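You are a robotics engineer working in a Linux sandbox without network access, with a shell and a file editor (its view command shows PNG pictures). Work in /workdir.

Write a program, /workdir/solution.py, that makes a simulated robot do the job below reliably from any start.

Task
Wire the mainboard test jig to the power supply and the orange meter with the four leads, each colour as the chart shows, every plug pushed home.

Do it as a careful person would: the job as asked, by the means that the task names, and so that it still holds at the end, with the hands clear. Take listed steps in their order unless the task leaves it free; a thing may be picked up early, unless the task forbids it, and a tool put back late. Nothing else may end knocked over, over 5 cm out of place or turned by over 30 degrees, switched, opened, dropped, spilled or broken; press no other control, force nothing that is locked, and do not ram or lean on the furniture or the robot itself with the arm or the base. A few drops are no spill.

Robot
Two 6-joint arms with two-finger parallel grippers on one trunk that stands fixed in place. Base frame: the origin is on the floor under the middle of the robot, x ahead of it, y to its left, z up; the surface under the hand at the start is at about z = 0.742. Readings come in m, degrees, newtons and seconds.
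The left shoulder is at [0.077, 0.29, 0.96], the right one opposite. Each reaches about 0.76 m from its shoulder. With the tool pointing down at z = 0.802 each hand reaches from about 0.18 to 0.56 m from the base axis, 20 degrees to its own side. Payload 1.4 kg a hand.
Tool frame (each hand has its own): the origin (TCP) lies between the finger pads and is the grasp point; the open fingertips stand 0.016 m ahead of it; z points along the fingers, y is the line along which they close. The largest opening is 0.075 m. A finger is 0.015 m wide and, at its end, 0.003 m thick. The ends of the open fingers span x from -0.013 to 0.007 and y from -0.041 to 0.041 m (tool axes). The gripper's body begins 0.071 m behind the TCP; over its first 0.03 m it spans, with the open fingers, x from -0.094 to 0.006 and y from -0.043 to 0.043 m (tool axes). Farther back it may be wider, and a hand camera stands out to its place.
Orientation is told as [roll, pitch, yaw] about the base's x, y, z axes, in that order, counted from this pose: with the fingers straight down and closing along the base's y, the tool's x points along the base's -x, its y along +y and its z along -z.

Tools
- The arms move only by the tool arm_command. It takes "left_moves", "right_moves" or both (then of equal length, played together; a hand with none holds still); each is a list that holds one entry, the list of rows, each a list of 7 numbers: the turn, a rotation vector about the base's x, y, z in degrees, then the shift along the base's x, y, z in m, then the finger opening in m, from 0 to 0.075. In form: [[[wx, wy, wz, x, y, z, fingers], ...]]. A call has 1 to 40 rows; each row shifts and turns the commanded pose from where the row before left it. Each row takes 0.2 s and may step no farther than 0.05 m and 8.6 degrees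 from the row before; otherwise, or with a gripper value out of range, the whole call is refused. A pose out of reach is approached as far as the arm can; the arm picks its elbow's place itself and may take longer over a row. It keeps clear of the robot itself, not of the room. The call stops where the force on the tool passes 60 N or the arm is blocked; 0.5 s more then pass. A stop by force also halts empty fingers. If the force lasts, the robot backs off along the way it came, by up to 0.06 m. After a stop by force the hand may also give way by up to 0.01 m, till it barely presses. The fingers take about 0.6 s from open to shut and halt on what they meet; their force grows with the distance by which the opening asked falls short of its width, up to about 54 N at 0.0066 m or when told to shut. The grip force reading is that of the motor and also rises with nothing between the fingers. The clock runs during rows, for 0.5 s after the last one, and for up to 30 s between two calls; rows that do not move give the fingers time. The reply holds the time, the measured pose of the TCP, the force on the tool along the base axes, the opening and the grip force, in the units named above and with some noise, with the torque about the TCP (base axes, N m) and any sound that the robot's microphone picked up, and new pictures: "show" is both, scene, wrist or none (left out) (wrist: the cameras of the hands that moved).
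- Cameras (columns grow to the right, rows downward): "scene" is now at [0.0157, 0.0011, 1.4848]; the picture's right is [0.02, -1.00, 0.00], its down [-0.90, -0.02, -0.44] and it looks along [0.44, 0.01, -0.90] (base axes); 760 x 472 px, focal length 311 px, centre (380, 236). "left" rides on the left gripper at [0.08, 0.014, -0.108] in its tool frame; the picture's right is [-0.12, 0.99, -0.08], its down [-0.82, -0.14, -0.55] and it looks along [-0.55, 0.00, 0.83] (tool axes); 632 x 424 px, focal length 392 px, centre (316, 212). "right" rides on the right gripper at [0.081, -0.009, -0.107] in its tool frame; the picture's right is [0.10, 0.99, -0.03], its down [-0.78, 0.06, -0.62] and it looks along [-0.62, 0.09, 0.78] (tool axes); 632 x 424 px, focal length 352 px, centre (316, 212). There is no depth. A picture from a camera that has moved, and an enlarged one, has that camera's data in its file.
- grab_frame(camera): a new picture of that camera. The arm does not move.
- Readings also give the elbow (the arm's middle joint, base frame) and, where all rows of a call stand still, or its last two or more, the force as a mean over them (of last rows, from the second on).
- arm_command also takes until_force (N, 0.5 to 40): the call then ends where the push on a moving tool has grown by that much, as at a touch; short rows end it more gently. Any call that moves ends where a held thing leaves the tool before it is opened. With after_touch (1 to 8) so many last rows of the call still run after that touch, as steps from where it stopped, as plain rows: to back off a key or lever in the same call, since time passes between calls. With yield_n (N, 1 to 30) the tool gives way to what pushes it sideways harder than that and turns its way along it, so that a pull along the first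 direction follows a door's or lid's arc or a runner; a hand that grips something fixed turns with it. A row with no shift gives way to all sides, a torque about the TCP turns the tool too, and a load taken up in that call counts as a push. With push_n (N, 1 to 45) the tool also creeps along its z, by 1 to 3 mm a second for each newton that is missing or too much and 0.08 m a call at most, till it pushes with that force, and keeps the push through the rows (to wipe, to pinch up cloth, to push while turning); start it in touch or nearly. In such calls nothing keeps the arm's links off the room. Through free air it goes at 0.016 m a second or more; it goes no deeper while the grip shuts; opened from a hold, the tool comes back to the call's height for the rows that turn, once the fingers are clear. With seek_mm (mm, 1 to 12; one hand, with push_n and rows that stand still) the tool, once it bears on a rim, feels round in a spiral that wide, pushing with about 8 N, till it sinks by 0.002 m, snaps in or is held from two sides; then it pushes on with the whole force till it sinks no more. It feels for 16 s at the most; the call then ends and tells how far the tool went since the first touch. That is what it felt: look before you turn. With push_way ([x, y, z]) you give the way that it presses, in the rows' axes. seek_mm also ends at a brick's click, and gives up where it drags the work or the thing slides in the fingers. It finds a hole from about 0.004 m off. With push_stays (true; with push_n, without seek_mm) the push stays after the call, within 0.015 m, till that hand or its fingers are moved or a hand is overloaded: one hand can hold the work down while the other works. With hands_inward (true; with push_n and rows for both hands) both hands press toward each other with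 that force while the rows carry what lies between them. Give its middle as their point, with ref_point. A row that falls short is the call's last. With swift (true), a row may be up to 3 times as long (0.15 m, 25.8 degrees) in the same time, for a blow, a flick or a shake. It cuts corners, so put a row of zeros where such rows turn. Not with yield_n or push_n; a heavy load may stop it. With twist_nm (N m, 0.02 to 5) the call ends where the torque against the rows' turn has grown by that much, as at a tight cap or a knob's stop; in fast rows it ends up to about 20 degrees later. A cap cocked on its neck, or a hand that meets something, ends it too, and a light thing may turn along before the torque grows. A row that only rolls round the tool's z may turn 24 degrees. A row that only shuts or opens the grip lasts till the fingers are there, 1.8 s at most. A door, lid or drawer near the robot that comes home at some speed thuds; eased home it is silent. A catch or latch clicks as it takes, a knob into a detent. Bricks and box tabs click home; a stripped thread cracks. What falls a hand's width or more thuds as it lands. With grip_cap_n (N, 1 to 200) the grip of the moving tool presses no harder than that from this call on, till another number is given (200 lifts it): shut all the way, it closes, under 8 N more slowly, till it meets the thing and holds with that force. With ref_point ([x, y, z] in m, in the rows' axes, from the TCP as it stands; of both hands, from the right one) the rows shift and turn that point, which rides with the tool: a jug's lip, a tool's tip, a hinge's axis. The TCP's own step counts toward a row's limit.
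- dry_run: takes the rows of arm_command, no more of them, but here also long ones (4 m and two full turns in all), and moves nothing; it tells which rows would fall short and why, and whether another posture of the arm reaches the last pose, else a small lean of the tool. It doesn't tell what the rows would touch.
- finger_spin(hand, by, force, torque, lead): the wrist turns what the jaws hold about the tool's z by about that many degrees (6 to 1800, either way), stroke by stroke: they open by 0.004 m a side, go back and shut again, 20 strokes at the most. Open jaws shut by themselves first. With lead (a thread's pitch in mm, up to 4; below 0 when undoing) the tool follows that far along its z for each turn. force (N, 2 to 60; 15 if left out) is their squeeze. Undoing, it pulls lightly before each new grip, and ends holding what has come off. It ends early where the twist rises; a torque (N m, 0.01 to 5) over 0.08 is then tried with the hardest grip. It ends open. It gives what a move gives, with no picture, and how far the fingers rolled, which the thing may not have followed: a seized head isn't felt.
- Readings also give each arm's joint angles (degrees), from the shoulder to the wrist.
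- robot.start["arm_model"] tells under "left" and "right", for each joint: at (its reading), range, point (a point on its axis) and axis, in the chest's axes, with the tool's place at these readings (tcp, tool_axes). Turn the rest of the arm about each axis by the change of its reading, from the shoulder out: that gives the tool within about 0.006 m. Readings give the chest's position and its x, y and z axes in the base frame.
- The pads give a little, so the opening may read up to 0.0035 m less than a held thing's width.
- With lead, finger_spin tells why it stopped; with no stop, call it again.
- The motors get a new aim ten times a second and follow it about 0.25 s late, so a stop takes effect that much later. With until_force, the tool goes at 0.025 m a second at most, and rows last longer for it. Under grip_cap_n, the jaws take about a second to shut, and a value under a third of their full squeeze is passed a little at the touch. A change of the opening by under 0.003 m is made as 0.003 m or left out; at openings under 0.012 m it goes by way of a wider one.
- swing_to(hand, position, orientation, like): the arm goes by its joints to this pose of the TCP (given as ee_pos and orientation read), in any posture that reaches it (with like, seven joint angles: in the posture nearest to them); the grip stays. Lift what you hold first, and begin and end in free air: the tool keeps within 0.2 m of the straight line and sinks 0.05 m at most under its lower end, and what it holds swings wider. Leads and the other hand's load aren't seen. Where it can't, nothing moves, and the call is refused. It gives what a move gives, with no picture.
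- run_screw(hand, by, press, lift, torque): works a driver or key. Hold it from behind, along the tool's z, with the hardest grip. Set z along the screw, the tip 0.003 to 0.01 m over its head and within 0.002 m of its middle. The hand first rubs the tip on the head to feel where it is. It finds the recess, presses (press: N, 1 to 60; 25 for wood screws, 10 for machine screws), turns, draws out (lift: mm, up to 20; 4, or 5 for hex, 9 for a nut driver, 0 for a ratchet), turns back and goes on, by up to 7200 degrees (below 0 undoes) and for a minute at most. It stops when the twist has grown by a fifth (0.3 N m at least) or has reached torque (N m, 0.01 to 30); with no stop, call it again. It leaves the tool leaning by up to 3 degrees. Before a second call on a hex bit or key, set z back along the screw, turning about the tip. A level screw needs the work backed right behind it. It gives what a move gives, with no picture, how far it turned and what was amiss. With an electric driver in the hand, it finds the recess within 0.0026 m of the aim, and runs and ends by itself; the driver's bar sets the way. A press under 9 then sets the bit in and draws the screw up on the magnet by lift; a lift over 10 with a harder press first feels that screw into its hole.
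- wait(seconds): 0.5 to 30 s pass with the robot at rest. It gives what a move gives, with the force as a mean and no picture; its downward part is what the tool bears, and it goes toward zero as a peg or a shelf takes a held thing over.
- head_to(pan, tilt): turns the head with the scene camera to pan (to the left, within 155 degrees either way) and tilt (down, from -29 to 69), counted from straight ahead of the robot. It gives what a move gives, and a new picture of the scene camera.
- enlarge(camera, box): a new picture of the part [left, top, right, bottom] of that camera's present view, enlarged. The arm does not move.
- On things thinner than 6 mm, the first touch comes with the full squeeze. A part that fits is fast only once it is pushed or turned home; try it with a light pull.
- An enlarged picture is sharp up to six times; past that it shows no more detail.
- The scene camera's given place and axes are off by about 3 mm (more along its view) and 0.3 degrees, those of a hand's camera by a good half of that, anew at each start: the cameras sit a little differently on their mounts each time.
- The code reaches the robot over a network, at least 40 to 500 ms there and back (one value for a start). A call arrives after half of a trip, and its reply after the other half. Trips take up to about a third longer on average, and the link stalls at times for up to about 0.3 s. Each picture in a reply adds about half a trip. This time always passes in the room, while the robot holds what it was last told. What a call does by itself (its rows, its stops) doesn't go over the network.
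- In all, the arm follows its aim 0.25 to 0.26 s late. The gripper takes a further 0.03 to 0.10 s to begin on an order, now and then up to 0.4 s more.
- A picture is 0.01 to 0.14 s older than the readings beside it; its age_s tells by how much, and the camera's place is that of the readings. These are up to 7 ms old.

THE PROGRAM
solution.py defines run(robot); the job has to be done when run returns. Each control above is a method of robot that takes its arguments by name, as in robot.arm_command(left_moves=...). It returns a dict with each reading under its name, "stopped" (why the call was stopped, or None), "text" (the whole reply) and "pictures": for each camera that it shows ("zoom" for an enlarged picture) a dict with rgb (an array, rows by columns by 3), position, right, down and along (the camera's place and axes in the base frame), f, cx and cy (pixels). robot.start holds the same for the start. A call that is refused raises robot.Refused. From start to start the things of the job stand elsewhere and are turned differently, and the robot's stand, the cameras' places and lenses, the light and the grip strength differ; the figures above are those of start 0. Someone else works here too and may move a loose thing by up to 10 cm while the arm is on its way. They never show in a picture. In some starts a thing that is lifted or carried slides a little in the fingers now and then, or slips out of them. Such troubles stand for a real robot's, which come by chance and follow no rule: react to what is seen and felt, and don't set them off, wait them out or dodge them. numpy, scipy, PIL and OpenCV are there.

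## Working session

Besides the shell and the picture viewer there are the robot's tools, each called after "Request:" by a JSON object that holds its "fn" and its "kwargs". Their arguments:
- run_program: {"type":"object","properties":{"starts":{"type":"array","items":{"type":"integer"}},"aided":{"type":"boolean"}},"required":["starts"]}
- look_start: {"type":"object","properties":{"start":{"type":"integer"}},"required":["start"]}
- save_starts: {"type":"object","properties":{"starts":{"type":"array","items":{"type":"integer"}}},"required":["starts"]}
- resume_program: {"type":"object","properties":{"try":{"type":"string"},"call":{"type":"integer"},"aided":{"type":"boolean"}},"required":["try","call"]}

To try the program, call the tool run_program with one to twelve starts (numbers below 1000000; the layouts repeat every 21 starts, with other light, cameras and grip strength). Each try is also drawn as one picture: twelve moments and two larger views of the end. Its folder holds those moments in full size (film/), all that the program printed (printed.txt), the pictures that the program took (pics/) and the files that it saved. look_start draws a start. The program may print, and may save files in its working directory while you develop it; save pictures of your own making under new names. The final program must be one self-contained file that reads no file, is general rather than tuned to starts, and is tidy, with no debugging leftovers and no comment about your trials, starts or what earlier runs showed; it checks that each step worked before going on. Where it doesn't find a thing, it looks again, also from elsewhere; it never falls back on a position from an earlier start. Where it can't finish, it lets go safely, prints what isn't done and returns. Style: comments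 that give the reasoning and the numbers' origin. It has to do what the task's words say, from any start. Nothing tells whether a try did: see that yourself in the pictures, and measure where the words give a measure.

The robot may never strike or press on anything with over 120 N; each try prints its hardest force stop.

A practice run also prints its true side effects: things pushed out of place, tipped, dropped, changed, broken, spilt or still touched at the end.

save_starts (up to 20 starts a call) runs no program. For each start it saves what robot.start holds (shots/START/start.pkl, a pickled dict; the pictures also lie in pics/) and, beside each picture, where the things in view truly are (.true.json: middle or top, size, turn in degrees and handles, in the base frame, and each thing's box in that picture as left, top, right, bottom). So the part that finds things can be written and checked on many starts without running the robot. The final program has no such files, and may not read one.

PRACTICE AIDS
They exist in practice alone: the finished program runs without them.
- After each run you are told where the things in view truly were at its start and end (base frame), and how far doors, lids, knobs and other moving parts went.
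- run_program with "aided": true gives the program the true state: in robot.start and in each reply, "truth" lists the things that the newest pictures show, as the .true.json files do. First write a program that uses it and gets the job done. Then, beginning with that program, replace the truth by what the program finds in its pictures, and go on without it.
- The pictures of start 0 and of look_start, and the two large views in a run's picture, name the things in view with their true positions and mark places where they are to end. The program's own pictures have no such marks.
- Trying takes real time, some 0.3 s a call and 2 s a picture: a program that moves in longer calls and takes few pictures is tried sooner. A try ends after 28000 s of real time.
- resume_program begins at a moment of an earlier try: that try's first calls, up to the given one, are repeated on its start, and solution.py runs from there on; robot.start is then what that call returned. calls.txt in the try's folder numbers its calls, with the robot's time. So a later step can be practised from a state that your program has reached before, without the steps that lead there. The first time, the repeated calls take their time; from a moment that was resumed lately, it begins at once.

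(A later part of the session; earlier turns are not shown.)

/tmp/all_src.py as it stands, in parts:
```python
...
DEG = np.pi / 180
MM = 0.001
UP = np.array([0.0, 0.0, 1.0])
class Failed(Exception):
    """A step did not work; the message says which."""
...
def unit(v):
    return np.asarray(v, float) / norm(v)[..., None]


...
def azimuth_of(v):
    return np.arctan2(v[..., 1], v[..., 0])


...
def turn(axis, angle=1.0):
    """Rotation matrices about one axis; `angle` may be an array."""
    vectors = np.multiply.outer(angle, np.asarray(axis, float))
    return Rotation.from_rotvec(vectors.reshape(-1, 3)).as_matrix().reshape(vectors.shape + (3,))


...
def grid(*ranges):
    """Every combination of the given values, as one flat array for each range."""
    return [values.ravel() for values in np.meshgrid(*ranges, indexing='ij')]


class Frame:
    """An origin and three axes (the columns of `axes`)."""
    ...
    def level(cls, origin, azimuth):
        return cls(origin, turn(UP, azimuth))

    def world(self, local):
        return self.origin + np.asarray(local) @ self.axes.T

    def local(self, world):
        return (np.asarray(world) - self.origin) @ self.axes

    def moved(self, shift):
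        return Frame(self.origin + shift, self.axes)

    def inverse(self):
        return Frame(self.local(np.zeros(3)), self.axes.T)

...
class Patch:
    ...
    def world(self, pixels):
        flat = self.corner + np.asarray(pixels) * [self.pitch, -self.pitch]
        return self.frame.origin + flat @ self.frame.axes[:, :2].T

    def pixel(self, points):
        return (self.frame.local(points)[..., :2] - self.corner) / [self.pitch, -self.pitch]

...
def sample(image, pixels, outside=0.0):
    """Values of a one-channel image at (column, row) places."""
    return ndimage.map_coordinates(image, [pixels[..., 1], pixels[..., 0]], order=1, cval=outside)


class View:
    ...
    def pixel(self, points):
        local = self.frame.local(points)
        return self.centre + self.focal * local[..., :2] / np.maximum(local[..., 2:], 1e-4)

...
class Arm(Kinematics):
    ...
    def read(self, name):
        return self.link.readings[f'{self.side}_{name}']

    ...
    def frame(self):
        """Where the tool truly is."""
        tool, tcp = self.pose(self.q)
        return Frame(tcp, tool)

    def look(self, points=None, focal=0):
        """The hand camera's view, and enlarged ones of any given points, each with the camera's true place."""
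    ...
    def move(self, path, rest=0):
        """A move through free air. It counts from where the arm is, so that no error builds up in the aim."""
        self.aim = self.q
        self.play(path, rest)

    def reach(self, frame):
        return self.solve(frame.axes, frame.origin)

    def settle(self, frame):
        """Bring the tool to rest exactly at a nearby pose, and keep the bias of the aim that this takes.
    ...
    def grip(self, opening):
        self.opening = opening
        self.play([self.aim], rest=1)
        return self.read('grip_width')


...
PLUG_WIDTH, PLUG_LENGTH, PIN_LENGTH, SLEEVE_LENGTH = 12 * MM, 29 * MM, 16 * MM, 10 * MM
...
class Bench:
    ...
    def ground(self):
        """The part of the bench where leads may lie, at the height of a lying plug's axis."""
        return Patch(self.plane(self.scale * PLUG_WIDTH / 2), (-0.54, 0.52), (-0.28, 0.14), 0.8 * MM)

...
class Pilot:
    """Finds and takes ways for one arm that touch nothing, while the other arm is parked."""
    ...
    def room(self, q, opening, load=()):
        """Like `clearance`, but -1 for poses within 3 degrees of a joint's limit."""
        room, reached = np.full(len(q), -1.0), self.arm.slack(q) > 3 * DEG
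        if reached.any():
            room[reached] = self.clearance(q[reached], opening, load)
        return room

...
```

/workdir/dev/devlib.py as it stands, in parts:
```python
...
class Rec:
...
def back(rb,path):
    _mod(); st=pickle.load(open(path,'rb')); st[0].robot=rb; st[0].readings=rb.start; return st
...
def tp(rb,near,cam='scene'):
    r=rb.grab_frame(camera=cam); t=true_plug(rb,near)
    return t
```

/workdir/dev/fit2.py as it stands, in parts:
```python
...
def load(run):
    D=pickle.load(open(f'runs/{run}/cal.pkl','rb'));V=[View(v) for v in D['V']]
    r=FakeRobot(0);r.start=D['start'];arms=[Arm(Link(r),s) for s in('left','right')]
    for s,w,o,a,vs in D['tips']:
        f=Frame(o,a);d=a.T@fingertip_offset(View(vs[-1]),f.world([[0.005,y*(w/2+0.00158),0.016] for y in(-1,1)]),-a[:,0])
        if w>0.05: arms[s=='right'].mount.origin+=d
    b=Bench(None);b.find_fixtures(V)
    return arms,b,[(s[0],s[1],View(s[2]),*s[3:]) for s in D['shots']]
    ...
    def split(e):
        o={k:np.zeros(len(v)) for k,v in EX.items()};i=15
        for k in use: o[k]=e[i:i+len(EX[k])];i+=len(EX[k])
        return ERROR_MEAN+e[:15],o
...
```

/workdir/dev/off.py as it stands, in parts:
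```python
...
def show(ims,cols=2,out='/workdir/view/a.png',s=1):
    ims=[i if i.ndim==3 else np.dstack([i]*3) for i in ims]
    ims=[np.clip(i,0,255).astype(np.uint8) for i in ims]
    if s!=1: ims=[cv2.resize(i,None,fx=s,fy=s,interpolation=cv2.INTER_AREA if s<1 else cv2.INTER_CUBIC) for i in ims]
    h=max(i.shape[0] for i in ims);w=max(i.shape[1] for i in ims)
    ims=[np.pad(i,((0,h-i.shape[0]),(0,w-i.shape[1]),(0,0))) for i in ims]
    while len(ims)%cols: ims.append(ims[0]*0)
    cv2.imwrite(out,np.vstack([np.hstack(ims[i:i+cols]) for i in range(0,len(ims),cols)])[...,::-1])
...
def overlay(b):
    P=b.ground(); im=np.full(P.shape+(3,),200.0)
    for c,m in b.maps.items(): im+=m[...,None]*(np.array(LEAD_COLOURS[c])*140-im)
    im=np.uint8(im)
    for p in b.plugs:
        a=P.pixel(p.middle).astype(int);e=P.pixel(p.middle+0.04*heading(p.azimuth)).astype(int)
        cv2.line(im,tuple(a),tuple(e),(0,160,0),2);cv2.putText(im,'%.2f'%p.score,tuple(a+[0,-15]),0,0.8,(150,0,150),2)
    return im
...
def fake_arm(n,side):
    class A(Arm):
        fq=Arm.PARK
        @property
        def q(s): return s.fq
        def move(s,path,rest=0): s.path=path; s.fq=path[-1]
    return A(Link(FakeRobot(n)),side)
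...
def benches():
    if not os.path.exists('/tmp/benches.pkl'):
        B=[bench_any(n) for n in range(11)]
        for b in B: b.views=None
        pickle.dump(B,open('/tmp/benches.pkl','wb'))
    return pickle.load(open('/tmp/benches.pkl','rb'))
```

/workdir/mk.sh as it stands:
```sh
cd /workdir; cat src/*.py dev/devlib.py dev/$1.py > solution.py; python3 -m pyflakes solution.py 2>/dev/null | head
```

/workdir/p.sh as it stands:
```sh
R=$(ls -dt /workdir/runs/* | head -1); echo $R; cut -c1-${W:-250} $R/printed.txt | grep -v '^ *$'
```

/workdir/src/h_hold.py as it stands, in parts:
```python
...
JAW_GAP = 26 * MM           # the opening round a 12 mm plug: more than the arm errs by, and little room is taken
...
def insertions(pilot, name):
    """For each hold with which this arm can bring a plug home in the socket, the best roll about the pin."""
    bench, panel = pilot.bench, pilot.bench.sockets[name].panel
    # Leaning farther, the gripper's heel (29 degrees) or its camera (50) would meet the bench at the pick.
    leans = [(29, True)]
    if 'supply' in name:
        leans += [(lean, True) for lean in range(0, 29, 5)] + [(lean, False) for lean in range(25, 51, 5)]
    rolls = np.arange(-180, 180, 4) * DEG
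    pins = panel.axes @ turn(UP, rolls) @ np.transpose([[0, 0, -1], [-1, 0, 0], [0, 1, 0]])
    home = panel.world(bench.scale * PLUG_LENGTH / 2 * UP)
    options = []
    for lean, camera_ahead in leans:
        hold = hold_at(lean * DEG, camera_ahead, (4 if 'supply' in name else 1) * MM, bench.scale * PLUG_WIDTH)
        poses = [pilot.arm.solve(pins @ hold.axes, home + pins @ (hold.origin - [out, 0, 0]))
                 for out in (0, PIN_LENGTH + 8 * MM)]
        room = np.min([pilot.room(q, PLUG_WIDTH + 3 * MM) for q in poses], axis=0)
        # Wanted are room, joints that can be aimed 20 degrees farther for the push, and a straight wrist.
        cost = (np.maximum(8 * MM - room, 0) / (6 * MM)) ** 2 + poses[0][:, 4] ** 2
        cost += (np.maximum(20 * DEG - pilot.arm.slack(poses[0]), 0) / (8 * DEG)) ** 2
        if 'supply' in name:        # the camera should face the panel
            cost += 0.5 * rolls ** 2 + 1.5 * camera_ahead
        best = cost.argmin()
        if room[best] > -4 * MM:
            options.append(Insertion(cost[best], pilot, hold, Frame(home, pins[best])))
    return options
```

```bash
cd /workdir && cat >> src/i_skill.py <<'E'
class Pin:
    """The pin of a held plug at its socket.

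    Its tip's place is counted in mm from the hole as seen: inward, across the fingers, and the way the fingers point."""

    def __init__(self, insertion, hole):
        self.arm, scale = insertion.pilot.arm, insertion.pilot.bench.scale
        self.tip = insertion.hold.local([scale * (PLUG_LENGTH / 2 + PIN_LENGTH), 0, 0])
        self.tool = (insertion.pin @ insertion.hold).axes
        inward = insertion.pin.axes[:, 0]
        across = unit(np.cross(self.tool[:, 2], inward))
        self.hole = Frame(hole, np.transpose([inward, across, np.cross(inward, across)]))

    def pose(self, place, roll=0):
        axes = turn(self.hole.axes[:, 0], roll * DEG) @ self.tool
        return Frame(self.hole.world(np.multiply(place, MM)) - axes @ self.tip, axes)

    def place(self):
        return self.hole.local(self.arm.frame().world(self.tip)) / MM

    def press(self, place, inward, downward=0, rolls=(0,)):
        force = inward * self.hole.axes[:, 0] - downward * UP
        return self.arm.press([self.pose(place, roll) for roll in rolls], force, self.tip)

    def feel_for_hole(self):
        """Slide the tip over the panel, lightly enough to leave the supply in place, until the hole catches it.

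        A hole catches from about 1.7 mm off. The tip slides the way the fingers point, which drives a caught pin in."""
        for lane in (0, 2.2, -2.2, 4.4, -4.4):
            self.arm.settle(self.pose([-5, lane, -7]))
            aim, trail = np.array([0.0, lane, -7]), []
            while aim[2] < 11:
                self.press(aim, 3)
                place = self.place()
                trail.append([place[0], aim[2] - place[2]])
                print('    feel', aim.round(1), place.round(1), (np.array(self.arm.read('wrist_force')) @ self.hole.axes).round(0))
                sunk, held_back = trail[-1] - np.median(trail[:-2] or trail, axis=0)
                if sunk > 1.2 and held_back > 2.5:
                    return
                aim += [0, 0.5 * (lane - place[1]), 2]
            self.press([-6, *place[1:]], 0)
        raise Failed('the pin did not find the hole')

    def push_home(self, loose):
        """Push ever harder, twisting to and fro, until the plug snaps in."""
        start = self.place()
        for force in np.arange(6, 33, 1.5):
            reply = self.press([self.place()[0], *start[1:]], force, loose * 1.2 * (force - 4), (3, 6, 6, 0, -6, -6, 0))
            print('    push', force, self.place().round(1), (np.array(self.arm.read('wrist_force')) @ self.hole.axes).round(0), self.arm.read('grip_width'))
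            if 'snap' in reply['text']:
                return
        raise Failed('the plug did not snap in')


E
cat > dev/d5.py <<'E'
def run(robot):
    rb=Rec(robot); link,b,P,o,pin=back(rb,'/workdir/runs/024_start3/hover.pkl'); arm=o.pilot.arm
    p=Pin(o,pin.world([b.scale*PLUG_LENGTH/2,0,0]))
    def rep(tag):
        f=arm.frame()@o.hold.inverse(); t=tp(rb,f.origin,arm.side); print(tag,p.place().round(1),(np.array(arm.read('wrist_force'))@p.hole.axes).round(0),(t['centre'],t['yaw'],t['tilt'],[(t['centre'],t['yaw']) for t in rb.last['truth'] if 'supply' in t['name']]))
    p.feel_for_hole(); rep('found'); s=p.place()
    p.push_home(True); rep('home')
    p.press([p.place()[0]-3,*s[1:]],0); rep('unloaded')
    arm.grip(0.02); rep('open')
    f=arm.frame(); arm.move([arm.reach(f.moved(-d*f.axes[:,2])) for d in(0.005,0.015,0.03,0.05)]); rep('away')
    arm.look(p.hole.origin,1000)
    print(' '*3000)
E
bash mk.sh d5
```

```text
(no output)
```

Request:
{"fn": "resume_program", "kwargs": {"try": "024_start3", "call": 106, "aided": true}}

```text
start 3: the program ran to its end; ended at 324 s after 32 calls; force stops 0; side effects: none; picture: runs/027_start3/film.png
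truly, at the start (base frame, m): red patch lead middle [0.358, -0.001, 0.744]; red banana plug middle [0.31, 0.224, 0.745], turned -7.0 degrees; red banana plug middle [0.417, -0.227, 0.745], turned 9.0 degrees; yellow patch lead middle [0.37, -0.036, 0.744]; yellow banana plug middle [0.421, 0.184, 0.745], turned -37.0 degrees; yellow banana plug middle [0.335, -0.264, 0.745], turned -14.0 degrees; black patch lead middle [0.364, 0.175, 0.742]; black banana plug middle [0.392, 0.41, 0.745], turned -7.0 degrees; black banana plug middle [0.336, -0.059, 0.745], turned -7.0 degrees; blue patch lead middle [0.368, -0.174, 0.744]; blue banana plug middle [0.35, 0.06, 0.749], turned 12.0 degrees; blue banana plug middle [0.366, -0.41, 0.745], turned 0.0 degrees; orange meter middle [0.532, -0.305, 0.757], turned -92.0 degrees; small power supply middle [0.543, 0.281, 0.8], turned -132.0 degrees
truly, at the end (base frame, m): red patch lead middle [0.362, 0.0, 0.745]; red banana plug middle [0.31, 0.224, 0.745], turned -4.0 degrees; red banana plug middle [0.417, -0.227, 0.745], turned 9.0 degrees; yellow patch lead middle [0.371, -0.036, 0.744]; yellow banana plug middle [0.421, 0.186, 0.745], turned -35.0 degrees; yellow banana plug middle [0.335, -0.264, 0.745], turned -14.0 degrees; black patch lead middle [0.377, 0.267, 0.745]; black banana plug middle [0.513, 0.355, 0.771], turned -132.0 degrees; black banana plug middle [0.335, 0.046, 0.745], turned -9.0 degrees; blue patch lead middle [0.369, -0.174, 0.744]; blue banana plug middle [0.355, 0.061, 0.745], turned 8.0 degrees; blue banana plug middle [0.366, -0.41, 0.745], turned 0.0 degrees; small power supply middle [0.543, 0.281, 0.8], turned -132.0 degrees
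```

```bash
cd /workdir && bash p.sh
```

```text
/workdir/runs/027_start3
   settle [-0.06 -0.08 -0.1   0.03 -0.08  0.26] [1.  0.2 0.9]
   settle [ 0.02 -0.32 -0.01  0.07  0.11 -0.07] [0.7 0.  2.1]
   settle [ 0.06  0.33 -0.06 -0.03 -0.    0.03] [-0.5  0.3 -1.9]
    feel [ 0.  0. -7.] [  2.4  -1.  -10.2] [-4.  2. -2.]
    feel [ 0.   0.5 -5. ] [ 2.4 -0.2 -7.6] [-5.  1. -2.]
    feel [ 0.   0.6 -3. ] [ 2.5  0.3 -5.7] [-3.  2. -2.]
    feel [ 0.   0.4 -1. ] [ 2.5  0.8 -3.4] [-5.  1. -1.]
    feel [0. 0. 1.] [ 3.3  0.8 -1.7] [-1.  2. -2.]
    feel [ 0.  -0.4  3. ] [ 4.3  0.3 -0.6] [-2.  2. -3.]
    feel [ 0.  -0.6  5. ] [ 5.2  0.7 -0.2] [-3.  3. -5.]
found [ 5.2  0.7 -0.2] [-3.  3. -5.] ([0.505, 0.362, 0.77], -133.0, 92, [([0.543, 0.281, 0.8], -132.0)])
    push 6.0 [ 8.1  1.5 -1.4] [-4. -3.  1.] 0.0102
    push 7.5 [11.2  2.2 -1.2] [-5. -4. -1.] 0.0102
    push 9.0 [13.3  3.  -0.5] [-10.  -4.  -9.] 0.0102
    push 10.5 [14.3  3.6 -0.2] [-14.  -4. -11.] 0.0102
    push 12.0 [15.   4.3  0.1] [-15.  -4. -13.] 0.0102
    push 13.5 [16.   5.   0.7] [-20.  -4. -18.] 0.0102
    push 15.0 [16.6  5.6  1. ] [-22.  -5. -21.] 0.0102
    push 16.5 [17.2  5.9  1.3] [-22.  -6. -21.] 0.0102
    push 18.0 [17.7  6.3  1.5] [-24.  -7. -23.] 0.0102
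    push 19.5 [18.3  6.8  2. ] [-25.  -7. -27.] 0.0102
    push 21.0 [19.2  7.3  2.5] [-26.  -7. -28.] 0.0102
home [19.2  7.3  2.5] [-26.  -7. -28.] ([0.513, 0.355, 0.771], -132.0, 92, [([0.543, 0.281, 0.8], -132.0)])
unloaded [16.   0.8  0.2] [-3. -0. -5.] ([0.513, 0.355, 0.771], -132.0, 92, [([0.543, 0.281, 0.8], -132.0)])
open [15.7  0.3 -0. ] [0. 0. 0.] ([0.513, 0.355, 0.771], -132.0, 92, [([0.543, 0.281, 0.8], -132.0)])
away [-23.   -0.7 -31.8] [ 2. -1.  2.] ([0.513, 0.355, 0.771], -132.0, 92, [([0.543, 0.281, 0.8], -132.0)])
```

```bash
cd /workdir && cat > dev/d5.py <<'E'
def run(robot):
    rb=Rec(robot); link,b,P,o,pin=back(rb,'/workdir/runs/024_start3/hover.pkl'); arm=o.pilot.arm
    p=Pin(o,pin.world([b.scale*PLUG_LENGTH/2,0,0]))
    F=lambda:(np.array(arm.read('wrist_force'))@p.hole.axes).round(0)
    def rep(tag):
        f=arm.frame()@o.hold.inverse(); t=tp(rb,f.origin,arm.side); print(tag,p.place().round(1),F(),(t['centre'],t['yaw'],t['tilt'],[(t['centre'],t['yaw']) for t in rb.last['truth'] if 'supply' in t['name']]))
    import builtins
    p.feel_for_hole(); s=p.place()
    inw=p.hole.axes[:,0]; side=np.cross(UP,inw)
    def pr(f,d,W):
        fr=[]
        x=p.place()[0]
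        for r,pt,yw in W:
            ax=turn(inw*r+side*pt+UP*yw,DEG)@p.tool
            fr.append(Frame(p.hole.world(np.multiply([x,*s[1:]],MM))-ax@p.tip,ax))
        return arm.press(fr,f*inw-d*UP,p.tip)
    roll=[(r,0,0) for r in(3,6,6,0,-6,-6,0)]
    big=[(r,0,0) for r in(6,12,12,6,0,-6,-12,-12,-6,0)]
    pitch=[(0,r,0) for r in(2,4,4,0,-4,-4,0)]
    yaw=[(0,0,r) for r in(2,4,4,0,-4,-4,0)]
    def mix(W,d,k): return [(r,pt+k*d,y) for r,pt,y in W]
    for tag,W,ratio,k in[('roll0.7',roll,0.7,0),('pitch',pitch,1.2,0),('yaw',yaw,1.2,0),('rolldown',roll,1.2,0.2),('big',big,1.2,0)]:
        L=[]
        for f in np.arange(6,25,1.5):
            d=ratio*(f-4); r=pr(f,d,mix(W,d,k)); L.append(p.place()[0].round(1))
            if 'snap' in r['text'] or L[-1]>L[0]+22: break
        print(tag,f,'snap' in r['text'],L); rep(' ')
        pr(0,0,[(0,0,0)]);pr(0,0,[(0,0,0)]); x=p.place()[0];L=[]
        for f in np.arange(3,25,1.5):
            r=pr(-f,max(0,f-4),roll); L.append(p.place()[0].round(1))
            if L[-1]<x-5: break
        print(' pull',f,x.round(1),L); pr(0,0,[(0,0,0)]); rep(' ')
    print(' '*3000)
E
bash mk.sh d5
```

```text
(no output)
```

Request:
{"fn": "resume_program", "kwargs": {"try": "024_start3", "call": 106, "aided": true}}

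```text
start 3: the program ran to its end; ended at 468 s after 103 calls; force stops 0; side effects: rig black lead a is still touched; picture: runs/028_start3/film.png
truly, at the start (base frame, m): red patch lead middle [0.358, -0.001, 0.744]; red banana plug middle [0.31, 0.224, 0.745], turned -7.0 degrees; red banana plug middle [0.417, -0.227, 0.745], turned 9.0 degrees; yellow patch lead middle [0.37, -0.036, 0.744]; yellow banana plug middle [0.421, 0.184, 0.745], turned -37.0 degrees; yellow banana plug middle [0.335, -0.264, 0.745], turned -14.0 degrees; black patch lead middle [0.364, 0.175, 0.742]; black banana plug middle [0.392, 0.41, 0.745], turned -7.0 degrees; black banana plug middle [0.336, -0.059, 0.745], turned -7.0 degrees; blue patch lead middle [0.368, -0.174, 0.744]; blue banana plug middle [0.35, 0.06, 0.749], turned 12.0 degrees; blue banana plug middle [0.366, -0.41, 0.745], turned 0.0 degrees; orange meter middle [0.532, -0.305, 0.757], turned -92.0 degrees; small power supply middle [0.543, 0.281, 0.8], turned -132.0 degrees
truly, at the end (base frame, m): red patch lead middle [0.362, 0.0, 0.745]; red banana plug middle [0.31, 0.224, 0.745], turned -4.0 degrees; red banana plug middle [0.417, -0.227, 0.745], turned 9.0 degrees; yellow patch lead middle [0.371, -0.036, 0.744]; yellow banana plug middle [0.421, 0.186, 0.745], turned -35.0 degrees; yellow banana plug middle [0.335, -0.264, 0.745], turned -14.0 degrees; black patch lead middle [0.375, 0.265, 0.745]; black banana plug middle [0.513, 0.346, 0.771], turned -133.0 degrees; black banana plug middle [0.335, 0.046, 0.745], turned -9.0 degrees; blue patch lead middle [0.369, -0.174, 0.744]; blue banana plug middle [0.355, 0.061, 0.745], turned 8.0 degrees; blue banana plug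 middle [0.366, -0.41, 0.745], turned 0.0 degrees; small power supply middle [0.541, 0.272, 0.8], turned -134.0 degrees
```

```bash
cd /workdir && bash p.sh | grep -v -e feel -e settle
```

```text
/workdir/runs/028_start3
roll0.7 15.0 True [9.0, 12.4, 14.2, 15.6, 17.0, 18.3, 20.1]
  [20.1  4.5 -1. ] [-18.  -5. -12.] ([0.513, 0.354, 0.771], -131.0, 91, [([0.543, 0.281, 0.8], -132.0)])
 pull 7.5 16.6 [15.0, 13.2, 11.8, 9.8]
  [12.5 -0.8 -0.7] [ 6. -0.  8.] ([0.512, 0.355, 0.771], -132.0, 92, [([0.542, 0.282, 0.8], -132.0)])
pitch 24.0 False [16.1, 17.5, 18.3, 19.0, 19.2, 19.8, 20.0, 20.3, 20.4, 20.8, 21.1, 20.6, 20.7]
  [20.7  9.6  4.5] [-27.  -6. -26.] ([0.513, 0.354, 0.771], -132.0, 91, [([0.542, 0.282, 0.8], -132.0)])
 pull 6.0 17.6 [15.3, 13.9, 11.6]
  [13.7  0.1  0.1] [ 8. -3.  8.] ([0.51, 0.355, 0.771], -132.0, 91, [([0.541, 0.282, 0.8], -131.0)])
yaw 24.0 False [16.8, 17.8, 18.2, 18.7, 19.0, 19.2, 19.6, 19.4, 19.7, 19.8, 19.8, 19.7, 19.6]
  [19.6 10.7  5. ] [-26.  -8. -26.] ([0.511, 0.354, 0.771], -132.0, 91, [([0.541, 0.282, 0.8], -131.0)])
 pull 6.0 14.7 [13.3, 11.5, 8.8]
  [10.1  0.9 -0.3] [ 9. -1. 10.] ([0.507, 0.356, 0.771], -132.0, 91, [([0.539, 0.283, 0.8], -130.0)])
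rolldown 24.0 False [13.3, 14.3, 14.8, 15.2, 15.9, 15.9, 15.9, 16.3, 16.5, 16.7, 16.8, 17.2, 17.3]
  [17.3 10.8  4.6] [-25.  -9. -25.] ([0.508, 0.355, 0.771], -132.0, 90, [([0.54, 0.283, 0.8], -130.0)])
 pull 6.0 10.5 [9.7, 8.5, 1.3]
  [0.5 1.  0.7] [ 3. -1.  3.] ([0.5, 0.363, 0.771], -132.0, 91, [([0.531, 0.291, 0.8], -131.0)])
big 12.0 False [3.8, 8.1, 13.2, 20.4, 28.1]
  [28.1 14.4 -2.8] [ 1. -4. -2.] ([0.512, 0.338, 0.771], -134.0, 92, [([0.538, 0.264, 0.8], -135.0)])
 pull 4.5 27.9 [25.2, 20.7]
  [21.5  5.1 -0.4] [ 0.  3. -1.] ([0.513, 0.346, 0.771], -133.0, 92, [([0.541, 0.272, 0.8], -134.0)])
```

```bash
cd /workdir && python3 - <<'E'
s=open('src/h_hold.py').read()
s=s.replace("""    leans = [(29, True)]
    if 'supply' in name:
        leans += [(lean, True) for lean in range(0, 29, 5)] + [(lean, False) for lean in range(25, 51, 5)]
""","""    leans = [(lean, True) for lean in range(29, -2, -6)] + [(lean, False) for lean in range(50, -1, -10)]
""")
open('src/h_hold.py','w').write(s)
E
cat > /tmp/t.py <<'E'
exec(open('/workdir/dev/off.py').read())
B=benches()
def tag(o):
    z=o.hold.axes[:,2]; return o.pilot.arm.side[0]+('A' if o.hold.axes[0,0]>0 else 'B')+'%d'%round(np.degrees(np.arcsin(z[0])))+':%.1f'%o.cost
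def best_for(opts,mid,az):
    for o in sorted(opts,key=lambda o:o.cost):
        g=Frame.level(mid,az)@o.hold
        q=np.array([o.pilot.arm.reach(g.moved(h*UP)) for h in(0.003,0.05)])
        if o.pilot.room(q,JAW_GAP).min()>-0.003: return tag(o)
    return '-'
for n,b in enumerate(B):
    P=[Pilot(fake_arm(n,s),b) for s in('left','right')]
    line='%2d %3d'%(n,azimuth_of(b.frame.axes[:,1])/DEG)
    for col,names in b.wiring.items():
        out=-1 if col in('red','black') else 1
        outer,inner=names[::-out]
        pl=max([p for p in b.plugs if p.colour==col],key=lambda p:out*b.frame.local(p.middle)[0])
        line+=' | %9s'%best_for([o for p in P for o in insertions(p,outer)],pl.middle,pl.azimuth)
        x=b.frame.local(b.sockets[inner].panel.origin)[0]
        line+=' %9s'%best_for([o for p in P for o in insertions(p,inner)],b.frame.world([x+out*0.02,-0.13,0.006]),azimuth_of(-out*b.frame.axes[:,0]))
    print(line)
E
time python3 /tmp/t.py
```

```text
 0   3 |         -  lA29:0.0 |   lA5:7.3  lB50:0.5 |  rA29:0.0  rA29:0.0 |  rB40:0.6  rA29:0.0
 1   8 |  lB20:4.0  lA29:0.0 |  lB30:5.0  lA29:0.0 |  rA29:0.0  rB50:1.9 |  rA29:0.0  rA29:0.0
 2   7 |  lB50:0.3  lA29:0.0 |  lB50:0.4  lA29:0.0 |  rA29:0.0  rB50:2.3 |  rA29:0.0  rA29:0.0
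 3  -2 |  lB30:2.2  lA29:0.0 |  lB50:0.6  lA29:0.0 |  rA29:0.0  rA29:0.0 |  rA29:0.0  rA29:0.0
 4  -9 |  rB50:0.2  lA29:0.0 |  rB50:0.3  lB50:2.0 |  rA29:0.1  rA29:0.0 |  rB50:0.4  rA29:0.0
 5  -1 |  lB40:1.4  lA29:0.0 |  lB40:0.8  lA29:0.0 |  rB50:0.4  rB50:0.6 |  rA29:0.0  rB50:0.5
 6  12 |  lB50:0.3  lA29:0.0 |  lA17:6.5  lA29:0.0 |  rA29:0.0  lA23:1.8 |         -  rA29:0.0
 7  -7 |  rB50:0.2  lA29:0.0 |  lB50:0.2  lA29:0.0 |  rB50:0.4  rA29:0.0 |  rA29:0.0  rA29:0.0
 8  30 |         -  lB40:1.0 |         -  lB50:0.4 |  rB50:0.6  rA29:0.0 |  rA29:0.0  rA29:0.0
 9 -14 |  lB50:0.2  lA29:0.0 |  lB50:0.2  lA29:0.0 |  rA29:0.4  rB50:0.5 |  rB40:0.6  rA29:0.0
10   5 |  lA11:1.5  lA29:0.0 |  lB40:1.2  lB50:0.5 |  rB40:0.9  rA29:0.0 |  rB50:0.4  rA29:0.0
real	0m19.038s
user	0m18.979s
sys	0m0.188s
```

```bash
cd /workdir && python3 - <<'E'
import pickle,glob
for f in sorted(glob.glob('runs/01*/log.pkl')):
    for n,k,r in pickle.load(open(f,'rb')):
        if 'heard' in r.get('text',''): print(f,[l for l in r['text'].split('\n') if 'heard' in l],[k for k in r if 'left' not in k and 'right' not in k], r.get('heard'))
E
cat > /tmp/t.py <<'E'
exec(open('/workdir/dev/off.py').read())
B=benches()
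def crowding(b,colour,middle,azimuth,half):
    x,y=grid(np.arange(-22,17,2)*MM,np.arange(-18,19,2)*MM)
    px=b.ground().pixel(middle+np.c_[x,y,0*x]@turn(UP,azimuth).T)
    return {c:4*(sample(m,px)*((c!=colour)|(np.abs(y)>half+4*MM))).sum() for c,m in b.maps.items()}
for n,b in enumerate(B):
    print(n,' '.join('%s:%3d'%(p.colour[:3],sum(crowding(b,p.colour,p.middle,p.azimuth,0.006).values())) for p in sorted(b.plugs,key=lambda p:b.frame.local(p.middle)[0])))
show([overlay(b) for b in B],2,s=0.55)
E
python3 /tmp/t.py
```

```text
runs/019_start0/log.pkl ['heard: snap'] ['stopped', 'text', 'time', 'chest position', 'chest axes', 'head pan, tilt', 'heard', 'truth', 'pictures'] snap
0 red: 24 bla:  0 blu:  0 yel:  2 red: 14 bla:152 blu:  1 yel: 11
1 red: 64 bla:  0 blu:183 yel: 35 red: 24 bla: 11 blu:  4 yel: 12
2 bla:  6 red: 35 yel: 21 blu:171 bla:  6 red: 32 yel: 23 blu:  5
3 bla:  1 red: 19 yel: 14 blu:404 bla:  9 red: 20 yel: 10 blu:  3
4 bla:  0 red: 28 yel:  8 blu:133 bla: 16 red:100 yel: 12 blu: 10
5 bla:  3 red: 38 yel:186 blu: 93 bla:  2 red:104 yel: 14 blu: 16
6 red: 35 bla:  9 blu: 29 yel: 17 red: 41 bla: 26 yel: 92 blu: 47
7 red: 42 bla:  1 yel: 17 blu:  7 bla:  6 red:169 yel: 21 blu:215
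8 bla: 30 red: 23 yel:189 blu:  7 bla:  2 red: 43 yel: 31 blu: 19
9 red: 20 bla:  1 blu:  4 yel: 18 red: 68 bla:  9 blu:  2 yel: 13
10 bla:  0 red: 20 blu:  3 yel: 12 bla: 14 red: 32 blu:  3 yel: 29
```

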